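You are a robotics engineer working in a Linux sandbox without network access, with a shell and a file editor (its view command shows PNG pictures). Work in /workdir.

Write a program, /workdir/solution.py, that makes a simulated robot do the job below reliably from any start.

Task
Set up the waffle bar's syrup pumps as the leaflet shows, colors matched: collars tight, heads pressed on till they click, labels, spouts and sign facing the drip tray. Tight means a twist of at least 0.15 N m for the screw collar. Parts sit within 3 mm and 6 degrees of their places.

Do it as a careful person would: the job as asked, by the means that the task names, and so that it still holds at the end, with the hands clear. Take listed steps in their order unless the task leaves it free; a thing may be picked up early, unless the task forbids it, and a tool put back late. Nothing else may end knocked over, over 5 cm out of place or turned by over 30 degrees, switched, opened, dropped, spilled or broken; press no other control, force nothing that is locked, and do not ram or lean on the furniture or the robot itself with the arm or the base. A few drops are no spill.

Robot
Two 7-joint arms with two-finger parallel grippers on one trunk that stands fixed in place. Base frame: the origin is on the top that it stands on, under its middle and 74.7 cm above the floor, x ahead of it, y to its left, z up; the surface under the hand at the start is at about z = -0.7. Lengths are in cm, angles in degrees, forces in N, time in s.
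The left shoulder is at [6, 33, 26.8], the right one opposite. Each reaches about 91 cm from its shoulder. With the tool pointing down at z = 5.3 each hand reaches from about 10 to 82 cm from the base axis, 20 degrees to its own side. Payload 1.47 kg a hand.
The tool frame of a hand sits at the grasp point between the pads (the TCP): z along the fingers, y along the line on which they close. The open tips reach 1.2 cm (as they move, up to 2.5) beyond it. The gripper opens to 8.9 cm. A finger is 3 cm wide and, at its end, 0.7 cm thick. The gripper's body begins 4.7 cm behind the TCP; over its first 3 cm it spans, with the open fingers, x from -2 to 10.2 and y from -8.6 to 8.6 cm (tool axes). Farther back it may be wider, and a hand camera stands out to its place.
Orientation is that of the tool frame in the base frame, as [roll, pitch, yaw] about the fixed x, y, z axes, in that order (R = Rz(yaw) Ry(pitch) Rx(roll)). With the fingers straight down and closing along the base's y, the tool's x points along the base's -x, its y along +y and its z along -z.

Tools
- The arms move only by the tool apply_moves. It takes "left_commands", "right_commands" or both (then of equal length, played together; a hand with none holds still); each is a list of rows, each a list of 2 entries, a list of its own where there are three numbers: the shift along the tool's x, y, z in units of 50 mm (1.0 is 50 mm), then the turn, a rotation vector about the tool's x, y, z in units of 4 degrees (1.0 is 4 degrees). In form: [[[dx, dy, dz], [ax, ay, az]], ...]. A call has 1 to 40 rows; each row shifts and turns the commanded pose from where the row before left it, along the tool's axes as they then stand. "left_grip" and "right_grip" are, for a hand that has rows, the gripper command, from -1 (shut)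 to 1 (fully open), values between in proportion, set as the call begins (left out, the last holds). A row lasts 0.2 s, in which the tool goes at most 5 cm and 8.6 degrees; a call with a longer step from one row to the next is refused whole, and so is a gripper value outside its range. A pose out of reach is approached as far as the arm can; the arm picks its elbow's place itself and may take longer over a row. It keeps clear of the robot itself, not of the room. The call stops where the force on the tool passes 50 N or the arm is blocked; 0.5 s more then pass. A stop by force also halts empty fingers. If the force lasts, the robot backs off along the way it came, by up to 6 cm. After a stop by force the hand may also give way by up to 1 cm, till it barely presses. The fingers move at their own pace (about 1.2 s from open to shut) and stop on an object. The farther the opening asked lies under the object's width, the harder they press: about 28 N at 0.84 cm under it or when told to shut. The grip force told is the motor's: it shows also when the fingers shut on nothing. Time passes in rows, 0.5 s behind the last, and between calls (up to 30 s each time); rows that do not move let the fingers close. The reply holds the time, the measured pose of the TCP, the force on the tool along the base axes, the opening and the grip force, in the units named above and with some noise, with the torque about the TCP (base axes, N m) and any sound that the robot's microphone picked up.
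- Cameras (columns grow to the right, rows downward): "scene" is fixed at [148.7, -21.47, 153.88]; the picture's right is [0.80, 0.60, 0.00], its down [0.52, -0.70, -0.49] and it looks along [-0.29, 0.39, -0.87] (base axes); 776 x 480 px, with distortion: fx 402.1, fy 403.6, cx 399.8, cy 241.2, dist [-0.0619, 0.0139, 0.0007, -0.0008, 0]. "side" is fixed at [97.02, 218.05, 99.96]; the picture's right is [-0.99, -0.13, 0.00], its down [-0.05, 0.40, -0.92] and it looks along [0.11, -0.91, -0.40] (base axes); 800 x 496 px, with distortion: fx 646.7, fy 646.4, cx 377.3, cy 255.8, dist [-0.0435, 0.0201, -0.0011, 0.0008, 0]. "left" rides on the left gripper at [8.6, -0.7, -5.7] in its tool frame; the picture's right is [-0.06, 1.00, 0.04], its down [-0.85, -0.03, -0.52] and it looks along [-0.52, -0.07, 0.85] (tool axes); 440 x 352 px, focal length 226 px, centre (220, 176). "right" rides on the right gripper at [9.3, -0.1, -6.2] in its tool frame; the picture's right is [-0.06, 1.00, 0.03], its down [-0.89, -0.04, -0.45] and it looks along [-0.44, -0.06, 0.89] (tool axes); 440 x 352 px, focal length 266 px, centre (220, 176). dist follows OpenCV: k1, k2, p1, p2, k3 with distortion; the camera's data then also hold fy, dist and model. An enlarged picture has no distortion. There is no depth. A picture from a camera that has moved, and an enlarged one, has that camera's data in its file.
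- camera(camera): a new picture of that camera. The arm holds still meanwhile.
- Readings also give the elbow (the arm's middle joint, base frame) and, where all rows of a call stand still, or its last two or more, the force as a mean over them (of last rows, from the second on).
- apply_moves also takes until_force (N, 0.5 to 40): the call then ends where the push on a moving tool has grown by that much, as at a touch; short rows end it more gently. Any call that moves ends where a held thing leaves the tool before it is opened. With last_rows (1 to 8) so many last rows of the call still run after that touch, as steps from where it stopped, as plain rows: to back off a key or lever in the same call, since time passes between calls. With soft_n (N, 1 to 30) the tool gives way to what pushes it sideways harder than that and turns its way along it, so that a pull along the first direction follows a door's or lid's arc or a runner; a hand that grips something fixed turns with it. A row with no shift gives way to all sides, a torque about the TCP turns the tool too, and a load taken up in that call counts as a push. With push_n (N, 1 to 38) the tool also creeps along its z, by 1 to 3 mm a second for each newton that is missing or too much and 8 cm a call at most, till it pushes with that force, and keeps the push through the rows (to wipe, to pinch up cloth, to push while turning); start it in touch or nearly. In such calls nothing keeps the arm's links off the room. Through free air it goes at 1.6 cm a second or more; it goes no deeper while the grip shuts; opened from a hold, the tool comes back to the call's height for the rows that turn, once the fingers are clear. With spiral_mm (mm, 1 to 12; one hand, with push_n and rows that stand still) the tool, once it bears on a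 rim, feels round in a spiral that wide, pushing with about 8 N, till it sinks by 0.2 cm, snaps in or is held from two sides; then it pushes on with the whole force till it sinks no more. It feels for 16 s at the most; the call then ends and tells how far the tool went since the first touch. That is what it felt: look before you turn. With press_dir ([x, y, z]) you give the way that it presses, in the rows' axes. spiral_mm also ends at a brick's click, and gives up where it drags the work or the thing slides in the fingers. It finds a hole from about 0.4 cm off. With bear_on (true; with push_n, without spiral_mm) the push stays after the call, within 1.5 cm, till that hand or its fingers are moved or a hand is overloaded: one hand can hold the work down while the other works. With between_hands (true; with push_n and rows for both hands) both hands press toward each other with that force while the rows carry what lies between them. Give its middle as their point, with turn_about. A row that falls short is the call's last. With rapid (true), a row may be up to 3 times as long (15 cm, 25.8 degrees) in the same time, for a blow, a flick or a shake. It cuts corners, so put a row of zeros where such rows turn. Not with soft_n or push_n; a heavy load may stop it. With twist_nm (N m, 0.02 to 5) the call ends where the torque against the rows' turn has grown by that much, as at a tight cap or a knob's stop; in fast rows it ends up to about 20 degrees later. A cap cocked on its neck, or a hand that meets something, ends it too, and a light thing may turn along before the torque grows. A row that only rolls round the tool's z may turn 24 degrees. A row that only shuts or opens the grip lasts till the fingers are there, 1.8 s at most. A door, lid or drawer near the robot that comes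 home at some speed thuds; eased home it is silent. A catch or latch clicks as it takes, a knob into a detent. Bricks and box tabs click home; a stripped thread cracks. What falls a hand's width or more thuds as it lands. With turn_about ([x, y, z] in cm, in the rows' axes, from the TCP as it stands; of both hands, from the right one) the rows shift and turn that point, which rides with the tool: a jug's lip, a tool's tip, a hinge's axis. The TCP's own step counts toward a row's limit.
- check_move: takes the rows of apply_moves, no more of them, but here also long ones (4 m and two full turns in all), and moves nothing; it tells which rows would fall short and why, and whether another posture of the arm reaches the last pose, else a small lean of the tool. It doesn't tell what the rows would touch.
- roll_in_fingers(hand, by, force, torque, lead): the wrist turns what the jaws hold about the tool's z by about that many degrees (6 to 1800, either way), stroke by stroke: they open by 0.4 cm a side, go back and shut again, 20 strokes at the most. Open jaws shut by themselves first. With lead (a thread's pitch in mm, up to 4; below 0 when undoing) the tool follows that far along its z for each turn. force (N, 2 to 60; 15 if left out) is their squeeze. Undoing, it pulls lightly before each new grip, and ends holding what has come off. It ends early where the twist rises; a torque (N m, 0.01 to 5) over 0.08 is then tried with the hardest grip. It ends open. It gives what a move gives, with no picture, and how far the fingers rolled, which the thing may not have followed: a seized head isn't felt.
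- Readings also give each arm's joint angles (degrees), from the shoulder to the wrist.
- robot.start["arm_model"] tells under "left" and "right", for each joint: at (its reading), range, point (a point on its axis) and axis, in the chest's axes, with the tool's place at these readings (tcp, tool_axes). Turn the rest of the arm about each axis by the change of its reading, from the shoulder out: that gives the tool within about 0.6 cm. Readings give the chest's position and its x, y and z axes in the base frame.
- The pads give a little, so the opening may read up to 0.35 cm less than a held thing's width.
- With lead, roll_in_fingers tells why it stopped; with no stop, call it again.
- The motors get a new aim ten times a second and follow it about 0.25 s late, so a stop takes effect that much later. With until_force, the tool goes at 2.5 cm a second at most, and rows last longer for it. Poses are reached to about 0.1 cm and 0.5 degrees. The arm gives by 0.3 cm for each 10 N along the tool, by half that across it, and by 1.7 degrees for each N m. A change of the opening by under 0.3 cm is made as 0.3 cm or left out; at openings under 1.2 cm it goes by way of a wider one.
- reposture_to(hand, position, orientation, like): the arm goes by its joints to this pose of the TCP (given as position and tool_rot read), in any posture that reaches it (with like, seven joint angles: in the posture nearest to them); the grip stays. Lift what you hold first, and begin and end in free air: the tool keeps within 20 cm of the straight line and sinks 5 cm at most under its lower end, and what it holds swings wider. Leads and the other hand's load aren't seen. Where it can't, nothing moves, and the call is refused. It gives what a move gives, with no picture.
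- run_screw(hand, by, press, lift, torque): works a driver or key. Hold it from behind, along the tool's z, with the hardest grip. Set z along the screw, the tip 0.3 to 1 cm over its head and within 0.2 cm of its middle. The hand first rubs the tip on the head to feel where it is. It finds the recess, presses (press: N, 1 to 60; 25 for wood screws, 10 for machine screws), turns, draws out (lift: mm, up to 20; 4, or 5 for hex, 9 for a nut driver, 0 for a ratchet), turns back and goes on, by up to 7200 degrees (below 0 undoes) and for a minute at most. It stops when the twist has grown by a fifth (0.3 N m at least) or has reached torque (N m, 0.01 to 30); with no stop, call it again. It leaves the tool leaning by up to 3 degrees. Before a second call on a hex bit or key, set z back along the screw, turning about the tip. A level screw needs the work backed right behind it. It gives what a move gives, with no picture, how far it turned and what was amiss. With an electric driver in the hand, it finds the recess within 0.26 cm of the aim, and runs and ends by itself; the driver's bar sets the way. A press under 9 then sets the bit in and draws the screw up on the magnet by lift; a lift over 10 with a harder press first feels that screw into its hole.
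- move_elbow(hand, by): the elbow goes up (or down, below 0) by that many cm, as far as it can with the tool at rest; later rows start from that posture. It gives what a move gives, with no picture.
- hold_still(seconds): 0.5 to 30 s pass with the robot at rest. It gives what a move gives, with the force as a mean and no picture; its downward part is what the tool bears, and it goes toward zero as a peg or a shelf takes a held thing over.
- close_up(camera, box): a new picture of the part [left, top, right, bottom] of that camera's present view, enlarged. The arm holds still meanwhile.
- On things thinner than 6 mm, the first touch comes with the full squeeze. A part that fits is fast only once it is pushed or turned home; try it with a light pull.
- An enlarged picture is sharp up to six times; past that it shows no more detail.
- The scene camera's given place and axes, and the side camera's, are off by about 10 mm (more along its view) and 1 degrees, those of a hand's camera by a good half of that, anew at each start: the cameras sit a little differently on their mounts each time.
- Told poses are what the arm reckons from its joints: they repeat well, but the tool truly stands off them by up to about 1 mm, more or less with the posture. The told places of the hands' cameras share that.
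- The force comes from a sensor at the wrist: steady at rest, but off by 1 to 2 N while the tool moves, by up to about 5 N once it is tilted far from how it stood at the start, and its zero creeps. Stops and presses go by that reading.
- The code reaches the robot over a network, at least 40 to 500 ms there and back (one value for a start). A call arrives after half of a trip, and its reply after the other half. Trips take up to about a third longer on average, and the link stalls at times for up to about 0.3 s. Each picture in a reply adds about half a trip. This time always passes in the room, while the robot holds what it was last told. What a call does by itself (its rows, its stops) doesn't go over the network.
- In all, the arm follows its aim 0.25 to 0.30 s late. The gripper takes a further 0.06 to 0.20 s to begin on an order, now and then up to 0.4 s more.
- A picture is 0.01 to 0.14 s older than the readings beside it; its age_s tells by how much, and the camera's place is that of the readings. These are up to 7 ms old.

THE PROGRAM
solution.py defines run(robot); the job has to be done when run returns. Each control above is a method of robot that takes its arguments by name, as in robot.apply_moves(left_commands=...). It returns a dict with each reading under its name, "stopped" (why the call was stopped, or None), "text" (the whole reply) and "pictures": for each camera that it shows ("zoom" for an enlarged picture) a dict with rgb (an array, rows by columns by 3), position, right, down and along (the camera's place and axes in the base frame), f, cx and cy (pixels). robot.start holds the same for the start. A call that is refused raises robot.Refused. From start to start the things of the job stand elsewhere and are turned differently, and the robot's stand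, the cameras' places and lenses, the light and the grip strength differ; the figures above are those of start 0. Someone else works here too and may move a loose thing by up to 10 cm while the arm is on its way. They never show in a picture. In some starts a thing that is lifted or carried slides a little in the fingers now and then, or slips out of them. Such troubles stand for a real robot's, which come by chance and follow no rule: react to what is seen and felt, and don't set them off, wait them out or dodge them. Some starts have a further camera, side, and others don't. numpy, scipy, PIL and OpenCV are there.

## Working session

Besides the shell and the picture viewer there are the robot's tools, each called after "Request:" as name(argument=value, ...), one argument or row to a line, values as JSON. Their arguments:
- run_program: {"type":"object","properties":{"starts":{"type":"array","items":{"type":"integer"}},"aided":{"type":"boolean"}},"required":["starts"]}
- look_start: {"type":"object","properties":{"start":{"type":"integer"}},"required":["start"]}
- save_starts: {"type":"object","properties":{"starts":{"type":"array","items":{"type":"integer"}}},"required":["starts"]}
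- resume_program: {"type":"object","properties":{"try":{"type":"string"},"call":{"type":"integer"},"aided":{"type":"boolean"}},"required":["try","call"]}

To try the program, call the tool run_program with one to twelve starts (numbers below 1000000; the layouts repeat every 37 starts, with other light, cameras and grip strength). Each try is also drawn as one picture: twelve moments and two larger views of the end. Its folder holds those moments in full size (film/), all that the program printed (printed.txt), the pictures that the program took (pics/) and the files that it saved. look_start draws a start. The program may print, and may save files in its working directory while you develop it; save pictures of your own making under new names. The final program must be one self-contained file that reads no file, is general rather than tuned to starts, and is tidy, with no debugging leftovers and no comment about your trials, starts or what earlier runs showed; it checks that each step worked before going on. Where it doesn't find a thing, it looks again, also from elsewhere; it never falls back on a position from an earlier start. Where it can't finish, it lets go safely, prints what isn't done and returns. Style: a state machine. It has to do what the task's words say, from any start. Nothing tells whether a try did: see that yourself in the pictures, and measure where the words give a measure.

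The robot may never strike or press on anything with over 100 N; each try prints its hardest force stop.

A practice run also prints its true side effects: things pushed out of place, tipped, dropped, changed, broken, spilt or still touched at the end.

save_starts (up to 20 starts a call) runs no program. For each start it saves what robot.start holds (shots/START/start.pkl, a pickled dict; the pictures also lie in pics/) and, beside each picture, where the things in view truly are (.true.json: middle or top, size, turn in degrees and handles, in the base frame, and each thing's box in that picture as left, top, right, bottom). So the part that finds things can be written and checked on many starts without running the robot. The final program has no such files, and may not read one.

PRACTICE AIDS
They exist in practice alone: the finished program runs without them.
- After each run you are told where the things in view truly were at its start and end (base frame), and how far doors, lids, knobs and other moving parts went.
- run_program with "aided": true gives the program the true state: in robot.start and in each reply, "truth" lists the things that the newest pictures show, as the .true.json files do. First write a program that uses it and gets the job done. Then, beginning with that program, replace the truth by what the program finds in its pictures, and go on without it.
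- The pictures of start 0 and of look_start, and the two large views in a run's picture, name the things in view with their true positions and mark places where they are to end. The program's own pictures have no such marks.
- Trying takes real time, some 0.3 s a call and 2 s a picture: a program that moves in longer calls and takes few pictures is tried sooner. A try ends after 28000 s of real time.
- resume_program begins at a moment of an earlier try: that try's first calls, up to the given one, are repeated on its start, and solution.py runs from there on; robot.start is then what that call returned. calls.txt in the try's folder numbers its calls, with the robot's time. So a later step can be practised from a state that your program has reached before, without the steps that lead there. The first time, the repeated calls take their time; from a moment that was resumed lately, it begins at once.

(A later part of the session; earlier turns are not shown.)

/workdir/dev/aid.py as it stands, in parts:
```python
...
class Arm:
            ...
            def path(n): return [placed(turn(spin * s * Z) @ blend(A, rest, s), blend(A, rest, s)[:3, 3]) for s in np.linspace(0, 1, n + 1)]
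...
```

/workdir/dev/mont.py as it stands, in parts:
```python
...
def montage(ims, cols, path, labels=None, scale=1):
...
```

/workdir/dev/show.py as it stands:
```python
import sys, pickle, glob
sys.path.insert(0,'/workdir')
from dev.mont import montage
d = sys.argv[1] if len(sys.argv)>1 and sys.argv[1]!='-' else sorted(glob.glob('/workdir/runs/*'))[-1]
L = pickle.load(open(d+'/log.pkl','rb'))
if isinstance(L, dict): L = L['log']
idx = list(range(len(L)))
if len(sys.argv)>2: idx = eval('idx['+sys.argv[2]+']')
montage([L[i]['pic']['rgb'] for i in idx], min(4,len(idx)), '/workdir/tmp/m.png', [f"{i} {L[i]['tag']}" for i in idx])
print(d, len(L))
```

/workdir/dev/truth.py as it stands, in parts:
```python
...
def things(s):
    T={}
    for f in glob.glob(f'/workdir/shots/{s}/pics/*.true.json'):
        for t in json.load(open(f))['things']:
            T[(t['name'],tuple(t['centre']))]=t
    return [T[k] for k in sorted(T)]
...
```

Request:
resume_program(
  try="014_start0",
  call=148,
  aided=true,
)

```text
start 0: the program ran to its end; ended at 365 s after 60 calls; force stops 0; side effects: none; picture: runs/015_start0/film.png
truly, at the start (base frame, cm): maple syrup crock middle [33.7, -31.8, 3.8], turned -36.0 degrees; blueberry syrup crock middle [58.6, -36.5, 3.8], turned -59.0 degrees; strawberry syrup crock middle [52.7, -19.5, 4.6], turned 95.0 degrees; pump barrel middle [32.1, 38.9, 0.9], turned 45.0 degrees; pump barrel middle [34.2, 32.3, 1.1], turned 25.0 degrees; pump barrel middle [44.7, 40.8, 1.1], turned 18.0 degrees; long drip tray middle [63.6, -17.1, 1.0], turned 95.0 degrees; drip grate middle [61.2, 11.8, 0.8], turned 95.0 degrees; waffle bar sign middle [43.8, -27.2, 5.5], turned -85.0 degrees; screw collar middle [68.3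, 14.1, 0.9], turned 134.0 degrees; screw collar middle [42.4, 33.3, 0.9], turned 91.0 degrees; screw collar middle [49.1, 47.8, 0.9], turned 50.0 degrees; orange pump head middle [56.1, 39.6, 1.3], turned -94.0 degrees; blue pump head middle [42.7, 47.4, 1.3], turned 109.0 degrees; red pump head middle [64.6, 41.5, 1.3], turned 103.0 degrees; syrup caddy middle [45.3, 8.3, 2.0], turned 95.0 degrees
truly, at the end (base frame, cm): maple syrup crock middle [42.4, -4.3, 5.8], turned 95.0 degrees; blueberry syrup crock middle [48.7, -39.6, 3.8], turned -57.0 degrees; strawberry syrup crock middle [41.1, 12.7, 5.8], turned 95.0 degrees; pump barrel middle [32.1, 38.9, 0.9], turned 45.0 degrees; pump barrel middle [34.2, 32.3, 1.1], turned 25.0 degrees; pump barrel middle [41.1, 12.7, 8.8], turned 28.0 degrees; long drip tray middle [49.6, 4.9, 1.7], turned 95.0 degrees; drip grate middle [49.6, 4.9, 2.7], turned 95.0 degrees; waffle bar sign middle [40.3, 20.9, 6.9], turned 95.0 degrees; screw collar middle [68.3, 14.1, 0.9], turned 134.0 degrees; screw collar middle [42.4, 33.3, 0.9], turned 91.0 degrees; screw collar middle [41.1, 12.7, 10.2], turned 30.0 degrees; orange pump head middle [56.1, 39.6, 1.3], turned -94.0 degrees; blue pump head middle [42.7, 47.4, 1.3], turned 109.0 degrees; red pump head middle [43.1, 12.9, 13.7], turned 94.0 degrees; syrup caddy middle [45.3, 8.3, 2.0], turned 95.0 degrees
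e now lies on the row's line, as far along as the tool got"}
[('red pump head', [43.1, 12.9, 14.6], 95.0, 0)]
[push 8] left [41.18, 12.69, 16.73] [179.8, 0.1, -175.1] F [-1.14, 0.21, 5.77] M [0.05, 0.15, 0.0] w 2.79 27.5 {}
[('red pump head', [43.2, 12.9, 14.3], 95.0, 0)] [('pump barrel', [41.2, 12.7, 8.8], 29.0, 1)]
[push 15] left [41.17, 12.67, 16.52] [179.9, 0.1, -175.2] F [-3.3, 0.64, 13.73] M [0.08, 0.26, -0.01] w 2.79 28.0 {}
[('red pump head', [43.2, 12.9, 14.0], 95.0, 0)] [('pump barrel', [41.2, 12.7, 8.8], 29.0, 0)]
[push 22] left [41.3, 12.67, 16.12] [179.9, 0.3, -175.2] F [-4.92, 1.39, 19.29] M [0.1, 0.22, -0.05] w 2.79 28.2 {'heard': 'snap'}
[('red pump head', [43.3, 12.9, 13.7], 94.0, 1)] [('pump barrel', [41.2, 12.7, 8.8], 28.0, 1)]
[push 30] left [41.43, 12.68, 15.96] [-180.0, 0.7, -175.1] F [-6.11, 2.05, 28.2] M [0.07, 0.21, 0.0] w 2.79 28.2 {}
[('red pump head', [43.4, 12.9, 13.7], 94.0, 1)] [('pump barrel', [41.3, 12.7, 8.8], 28.0, 1)]
[push 36] left [41.47, 12.67, 14.67] [-179.9, 0.6, -175.1] F [-5.29, 2.72, 29.1] M [0.1, 0.16, 0.0] w 2.76 27.8 {}
[('red pump head', [43.2, 12.8, 13.7], 94.0, 0)] [('pump barrel', [41.2, 12.7, 8.8], 28.0, 0)]
[pull] left [41.43, 12.69, 14.67] [-179.8, 0.7, -175.1] F [-0.4, 0.1, 0.6] M [0.06, 0.09, 0.0] w 2.76 27.8 {'stopped': "stopped in row 2 (left hand): the force on the tool changed by as much as was asked; the commanded pose now lies on the row's line, as far along as the tool got", 'stopped in row 2 (left hand)': "the force on the tool changed by as much as was asked; the commanded pose now lies on the row's line, as far along as the tool got"}
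[('red pump head', [43.1, 12.9, 13.7], 94.0, 0)]
[shut] right [43.82, -27.2, 10.56] [-179.9, 0.0, 95.0] F [0.17, 0.02, 0.18] M [-0.01, 0.02, -0.01] w 0.81 27.4 {}
[over] right [40.33, 20.92, 14.83] [-180.0, 0.3, -85.4] F [-0.06, 0.47, -0.66] M [-0.04, 0.01, 0.0] w 0.81 28.0 {}
[down] right [40.35, 20.85, 13.75] [-180.0, 0.2, -85.4] F [-0.2, -0.4, -0.1] M [-0.09, -0.05, -0.01] w 0.81 27.7 {'stopped': "stopped in row 6 (right hand): the force on the tool changed by as much as was asked; the commanded pose now lies on the row's line, as far along as the tool got", 'stopped in row 6 (right hand)': "the force on the tool changed by as much as was asked; the commanded pose now lies on the row's line, as far along as the tool got"}
[('waffle bar sign', [40.3, 20.9, 8.6], 95.0, 0)] [40.33162576 20.91498147  3.9       ]
[('waffle bar sign', [40.3, 20.9, 6.9], 95.0, 0)]
```

```bash
cd /workdir && python dev/show.py; cut -c1-300 $(ls -d runs/* | tail -1)/printed.txt | head -16
```

```text
/workdir/runs/015_start0 10
[shut] left [62.68, 41.05, 3.81] [179.9, 0.0, -167.2] F [0.46, -0.16, 0.0] M [0.01, 0.08, 0.0] w 2.79 27.7 {}
[down] left [41.09, 12.69, 17.11] [179.8, -0.1, -175.2] F [0.0, -0.4, -0.5] M [0.01, 0.06, 0.0] w 2.79 28.1 {'stopped': "stopped in row 10 (left hand): the force on the tool changed by as much as was asked; the commanded pose now lies on the row's line, as far along as the tool got", 'stopped in row
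[('red pump head', [43.1, 12.9, 14.6], 95.0, 0)]
[push 8] left [41.18, 12.69, 16.73] [179.8, 0.1, -175.1] F [-1.14, 0.21, 5.77] M [0.05, 0.15, 0.0] w 2.79 27.5 {}
[('red pump head', [43.2, 12.9, 14.3], 95.0, 0)] [('pump barrel', [41.2, 12.7, 8.8], 29.0, 1)]
[push 15] left [41.17, 12.67, 16.52] [179.9, 0.1, -175.2] F [-3.3, 0.64, 13.73] M [0.08, 0.26, -0.01] w 2.79 28.0 {}
[('red pump head', [43.2, 12.9, 14.0], 95.0, 0)] [('pump barrel', [41.2, 12.7, 8.8], 29.0, 0)]
[push 22] left [41.3, 12.67, 16.12] [179.9, 0.3, -175.2] F [-4.92, 1.39, 19.29] M [0.1, 0.22, -0.05] w 2.79 28.2 {'heard': 'snap'}
[('red pump head', [43.3, 12.9, 13.7], 94.0, 1)] [('pump barrel', [41.2, 12.7, 8.8], 28.0, 1)]
[push 30] left [41.43, 12.68, 15.96] [-180.0, 0.7, -175.1] F [-6.11, 2.05, 28.2] M [0.07, 0.21, 0.0] w 2.79 28.2 {}
[('red pump head', [43.4, 12.9, 13.7], 94.0, 1)] [('pump barrel', [41.3, 12.7, 8.8], 28.0, 1)]
[push 36] left [41.47, 12.67, 14.67] [-179.9, 0.6, -175.1] F [-5.29, 2.72, 29.1] M [0.1, 0.16, 0.0] w 2.76 27.8 {}
[('red pump head', [43.2, 12.8, 13.7], 94.0, 0)] [('pump barrel', [41.2, 12.7, 8.8], 28.0, 0)]
[pull] left [41.43, 12.69, 14.67] [-179.8, 0.7, -175.1] F [-0.4, 0.1, 0.6] M [0.06, 0.09, 0.0] w 2.76 27.8 {'stopped': "stopped in row 2 (left hand): the force on the tool changed by as much as was asked; the commanded pose now lies on the row's line, as far along as the tool got", 'stopped in row 2
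[('red pump head', [43.1, 12.9, 13.7], 94.0, 0)]
[shut] right [43.82, -27.2, 10.56] [-179.9, 0.0, 95.0] F [0.17, 0.02, 0.18] M [-0.01, 0.02, -0.01] w 0.81 27.4 {}
```

View /workdir/tmp/m.png

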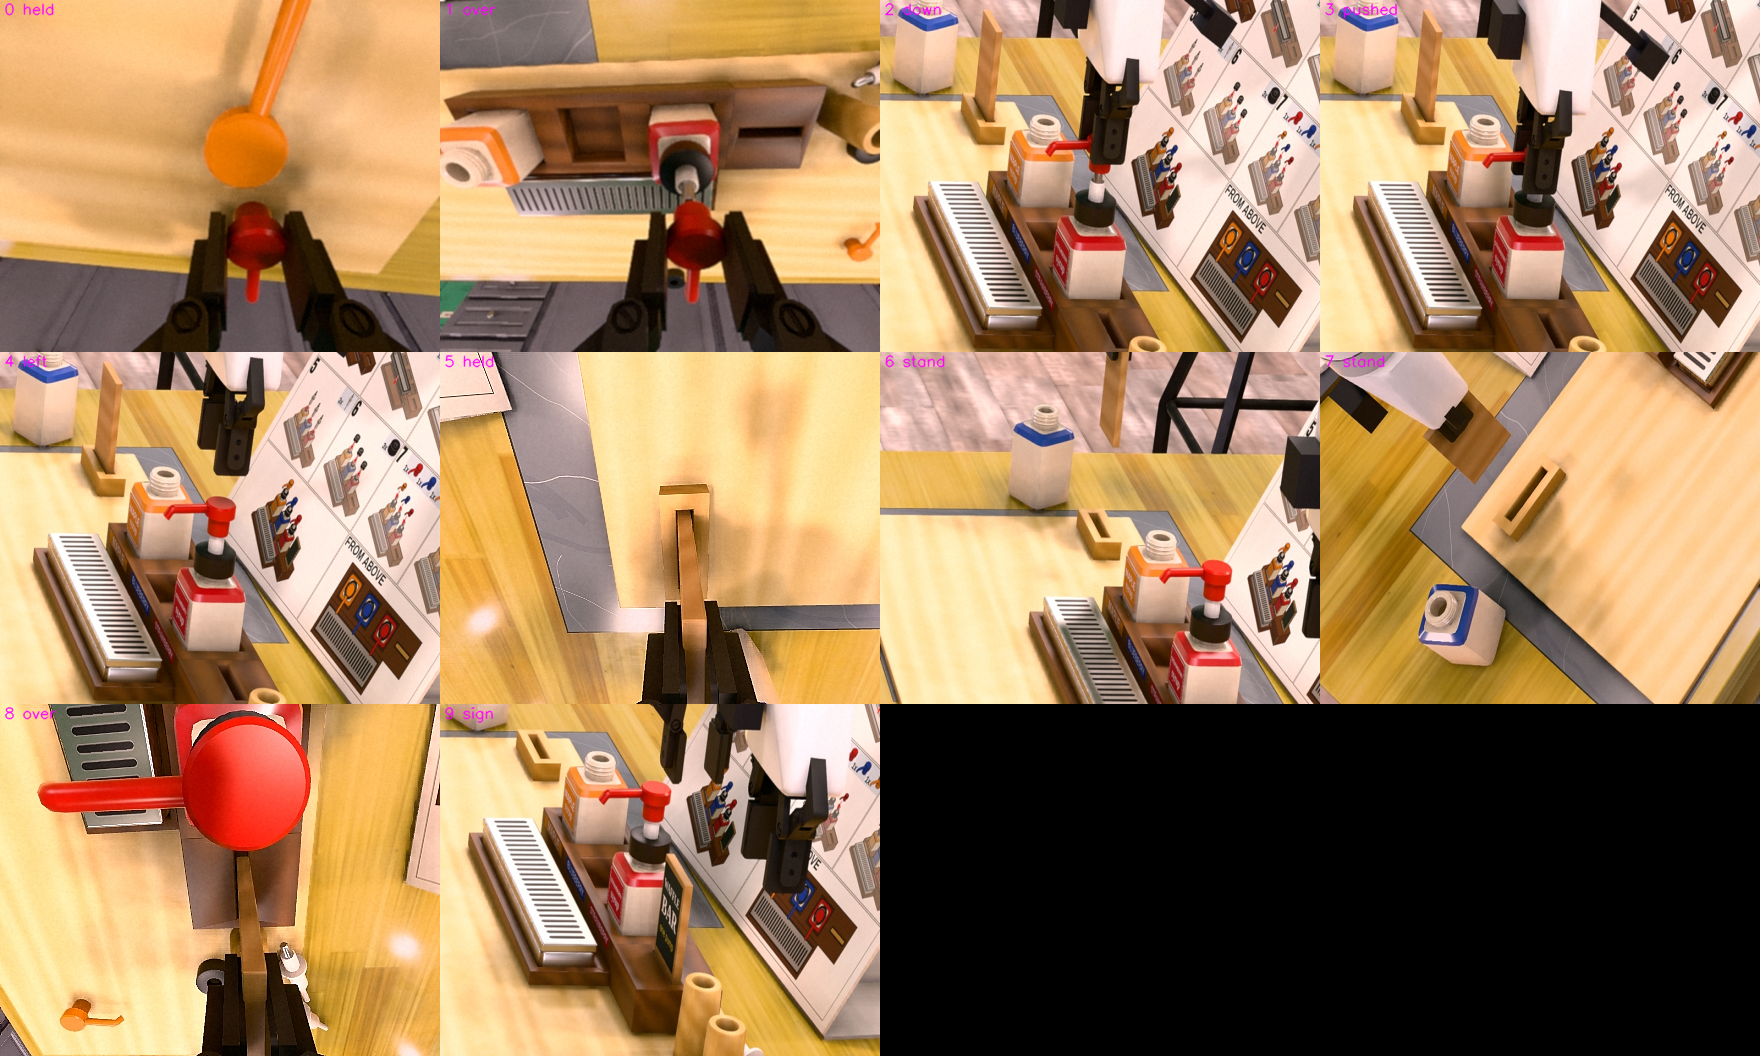

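```bash
cd /workdir
python - <<'EOF'
import pickle,glob,json,numpy as np
from dev.truth import *
for s in range(37):
    T=things(s); names={t['name'] for t in T}
    ex=[]
    for f in glob.glob(f'runs/*_start{s}/log.pkl'):
        L=pickle.load(open(f,'rb')); L=L['log'] if isinstance(L,dict) else L
        for e in L:
            for t in e.get('truth') or []:
                if t['name'] not in names: names.add(t['name']); T.append(t)
    c=[t for t in T if 'caddy' in t['name']]
    if not c: print(s,'no caddy'); continue
    c=c[0]; a=np.radians(c['yaw']); R=np.array([[np.cos(a),np.sin(a)],[-np.sin(a),np.cos(a)]])
    def loc(t): return (R@(np.array(t['centre'][:2])-c['centre'][:2])+[3.75,-3.85]).round(1).tolist()+[round(t['centre'][2]-c['centre'][2]+1.9,1)], (t['yaw']-c['yaw']+180)%360-180, t['tilt']
    print(s,len(T),c['centre'],c['yaw'],[(t['name'].split()[-1],*loc(t)) for t in T if t['name'].split()[-1] in('sign','leaflet','tray','grate')])
EOF
```

```text
0 19 [45.3, 8.3, 2.0] 95.0 [('grate', [5.9, -20.0, 0.7], 0.0, 0), ('tray', [-23.1, -19.9, 0.9], 0.0, 0), ('sign', [-31.5, 0.7, 5.4], -180.0, 0), ('leaflet', [-2.3, 22.0, 12.4], 5.0, 0)]
1 19 [43.9, -1.9, 1.8] 84.0 [('grate', [5.9, -19.9, 0.7], 0.0, 0), ('tray', [-23.0, -19.9, 0.9], 0.0, 0), ('sign', [-31.5, 0.6, 5.4], -180.0, 0), ('leaflet', [5.5, 22.3, 12.4], 4.0, 0)]
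2 19 [43.6, 11.3, 2.3] 92.0 [('grate', [6.0, -20.0, 0.7], 0.0, 0), ('tray', [-23.0, -20.0, 0.9], 0.0, 0), ('sign', [-31.4, 0.6, 5.4], 0.0, 0), ('leaflet', [-2.0, 20.4, 12.5], -1.0, 0)]
3 19 [41.0, -2.5, 2.6] 88.0 [('grate', [6.0, -20.1, 0.7], 0.0, 0), ('tray', [-23.0, -20.0, 0.9], 0.0, 0), ('sign', [-31.5, 0.5, 5.4], -2.0, 0), ('leaflet', [6.7, 20.2, 12.5], 3.0, 0)]
4 19 [47.1, 3.9, 2.1] 84.0 [('grate', [6.0, -20.0, 0.7], 0.0, 0), ('tray', [-23.0, -20.0, 0.9], 0.0, 0), ('sign', [-31.5, 0.5, 5.4], -180.0, 0), ('leaflet', [1.0, 23.4, 12.4], 3.0, 0)]
5 19 [45.9, 0.5, 1.8] 89.0 [('grate', [5.9, -20.0, 0.7], 0.0, 0), ('tray', [-23.1, -19.9, 0.9], 0.0, 0), ('leaflet', [2.3, 21.4, 12.5], -7.0, 0), ('sign', [-31.4, 0.6, 5.4], -180.0, 0)]
6 18 [46.4, -1.8, 2.1] 85.0 [('grate', [6.2, -20.0, 0.7], 0.0, 0), ('tray', [-22.8, -20.1, 0.9], 0.0, 0), ('sign', [-31.4, 0.3, 5.4], -180.0, 0), ('leaflet', [7.3, 17.8, 12.4], 1.0, 0)]
7 18 [44.2, 8.4, 2.3] 88.0 [('grate', [6.1, -20.1, 0.7], 0.0, 0), ('tray', [-22.9, -20.3, 0.9], 0.0, 0), ('leaflet', [-7.8, 20.5, 12.4], 3.0, 0), ('sign', [-31.5, 0.2, 5.4], -180.0, 0)]
8 19 [47.7, 8.6, 1.9] 86.0 [('grate', [6.1, -19.9, 0.7], 0.0, 0), ('tray', [-22.9, -20.1, 0.9], 0.0, 0), ('leaflet', [5.5, 20.5, 12.4], -3.0, 0), ('sign', [-31.5, 0.3, 5.4], -180.0, 0)]
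9 18 [44.3, -1.2, 2.0] 84.0 [('grate', [6.1, -20.0, 0.7], 0.0, 0), ('tray', [-22.9, -20.0, 0.9], 0.0, 0), ('sign', [-31.5, 0.4, 5.4], -180.0, 0), ('leaflet', [3.6, 19.7, 12.5], 0.0, 0)]
10 19 [45.7, 6.9, 2.5] 95.0 [('grate', [6.0, -20.0, 0.7], 0.0, 0), ('tray', [-23.0, -19.9, 0.9], 0.0, 0), ('sign', [-31.5, 0.6, 5.4], -180.0, 0), ('leaflet', [2.6, 22.1, 12.4], 6.0, 0)]
11 19 [44.2, 4.1, 2.1] 91.0 [('grate', [6.0, -20.1, 0.7], 0.0, 0), ('tray', [-23.0, -20.0, 0.9], 0.0, 0), ('leaflet', [-1.2, 23.0, 12.4], -2.0, 0), ('sign', [-31.5, 0.6, 5.4], -180.0, 0)]
12 19 [48.0, -4.5, 1.9] 89.0 [('grate', [6.1, -20.0, 0.7], 0.0, 0), ('tray', [-22.9, -20.2, 0.9], 0.0, 0), ('leaflet', [7.5, 21.7, 12.5], 8.0, 0), ('sign', [-31.5, 0.2, 5.4], -180.0, 0)]
13 16 [47.1, -1.2, 1.7] 88.0 [('grate', [6.0, -20.0, 0.7], 0.0, 0), ('tray', [-23.0, -19.8, 0.9], 0.0, 0), ('sign', [-31.4, 0.7, 5.4], -180.0, 0)]
14 16 [47.8, 7.0, 2.6] 86.0 [('grate', [6.1, -19.9, 0.7], 0.0, 0), ('tray', [-23.9, -24.2, 0.9], 176.0, 0), ('sign', [-31.5, 0.4, 5.4], -180.0, 0)]
15 no caddy
16 no caddy
17 16 [45.8, -3.1, 1.8] 85.0 [('grate', [5.9, -20.0, 0.7], 0.0, 0), ('tray', [-22.6, -23.8, 0.9], -4.0, 0), ('sign', [-31.5, 0.8, 5.4], -180.0, 0)]
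18 16 [44.2, 3.8, 2.7] 96.0 [('grate', [5.9, -20.0, 0.7], 0.0, 0), ('tray', [-23.1, -19.7, 0.9], 0.0, 0), ('sign', [-31.5, 0.9, 5.4], -180.0, 0)]
19 19 [42.5, 7.7, 2.1] 97.0 [('grate', [5.9, -20.0, 0.7], 0.0, 0), ('tray', [-23.1, -19.8, 0.9], 0.0, 0), ('sign', [-31.5, 0.7, 5.4], -180.0, 0), ('leaflet', [-0.7, 22.0, 12.4], 3.0, 0)]
20 16 [41.3, 4.3, 2.4] 94.0 [('grate', [6.1, -20.0, 0.7], 0.0, 0), ('tray', [-23.0, -20.1, 0.9], 0.0, 0), ('sign', [-31.5, 0.3, 5.4], -180.0, 0)]
21 no caddy
22 no caddy
23 no caddy
24 16 [45.0, 2.6, 2.5] 89.0 [('grate', [6.0, -20.0, 0.7], 0.0, 0), ('tray', [-23.0, -20.1, 0.9], 0.0, 0), ('sign', [-31.5, 0.3, 5.4], -1.0, 0)]
25 16 [46.6, 4.5, 2.6] 93.0 [('grate', [6.0, -20.0, 0.7], 0.0, 0), ('tray', [-23.0, -19.9, 0.9], 0.0, 0), ('sign', [-31.5, 0.6, 5.4], -178.0, 0)]
26 no caddy
27 16 [45.2, 1.1, 2.5] 92.0 [('grate', [6.4, -24.5, 0.7], -178.0, 0), ('tray', [-23.1, -19.7, 0.9], 0.0, 0), ('sign', [-31.5, 0.9, 5.4], -180.0, 0)]
28 16 [47.6, -6.2, 2.7] 93.0 [('grate', [5.9, -20.1, 0.7], 0.0, 0), ('tray', [-23.1, -19.9, 0.9], 0.0, 0), ('sign', [-31.5, 0.7, 5.4], -180.0, 0)]
29 no caddy
30 no caddy
31 16 [47.1, -4.5, 2.4] 84.0 [('grate', [6.1, -20.0, 0.7], 0.0, 0), ('tray', [-22.9, -20.1, 0.9], 0.0, 0), ('sign', [-31.5, 0.3, 5.4], -180.0, 0)]
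32 no caddy
33 16 [43.4, 0.2, 1.9] 89.0 [('grate', [6.0, -20.0, 0.7], 0.0, 0), ('tray', [-23.0, -20.0, 0.9], 0.0, 0), ('sign', [-31.4, 0.5, 5.4], -180.0, 0)]
34 16 [44.1, 9.6, 2.4] 88.0 [('grate', [6.0, -20.0, 0.7], 0.0, 0), ('tray', [-29.2, -23.9, 0.9], -174.0, 0), ('sign', [-31.5, 0.3, 5.4], -1.0, 0)]
35 16 [48.3, -2.7, 2.1] 96.0 [('grate', [6.1, -20.0, 0.7], 0.0, 0), ('tray', [-22.9, -20.1, 0.9], 0.0, 0), ('sign', [-31.5, 0.5, 5.4], -180.0, 0)]
36 no caddy
```

```bash
cd /workdir && cat > dev/data.py <<'EOF'
import pickle, glob, functools, sys
sys.path.insert(0,'/workdir')
from dev.truth import things
STARTS=[1,2,3,4,5,6,7,8,9,10,11,12,19]
@functools.lru_cache(None)
def survey(s):
    return pickle.load(open(glob.glob(f'/workdir/runs/0[01][09]_start{s}/log.pkl')[0],'rb'))
def alltruth(s):
    T=things(s); names={t['name'] for t in T}
    for e in survey(s)['log']:
        for t in e.get('truth') or []:
            if t['name'] not in names: names.add(t['name']); T.append(t)
    return T
EOF
python -c "
from dev.data import *
from dev.mont import montage
montage([survey(s)['log'][11]['pic']['rgb'] for s in STARTS[1:]],4,'tmp/m1.png',STARTS[1:])
montage([survey(s)['log'][0]['pic']['rgb'] for s in STARTS[1:]],4,'tmp/m2.png',STARTS[1:])
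print([t for t in alltruth(1) if t['name'].split()[-1] in ('leaflet','board','mat','table')], {t['name'] for t in alltruth(1)})
"
```

```text
[{'name': 'syrup board', 'centre': [50.9, -3.4, 2.7], 'size': [82.0, 34.0, 7.3], 'yaw': 84.0, 'tilt': 0, 'foot_top_z': [-0.9, 6.4]}, {'name': 'syrup bar leaflet', 'centre': [18.1, 2.6, 12.3], 'size': [42.0, 19.3, 26.5], 'yaw': 88.0, 'tilt': 0, 'foot_top_z': [-0.9, 25.6]}] {'blueberry syrup crock', 'maple syrup crock', 'orange pump head', 'strawberry syrup crock', 'waffle bar sign', 'pump barrel', 'drip grate', 'screw collar', 'syrup caddy', 'syrup board', 'long drip tray', 'red pump head', 'folded orange t-shirt', 'syrup bar leaflet', 'blue pump head'}
```

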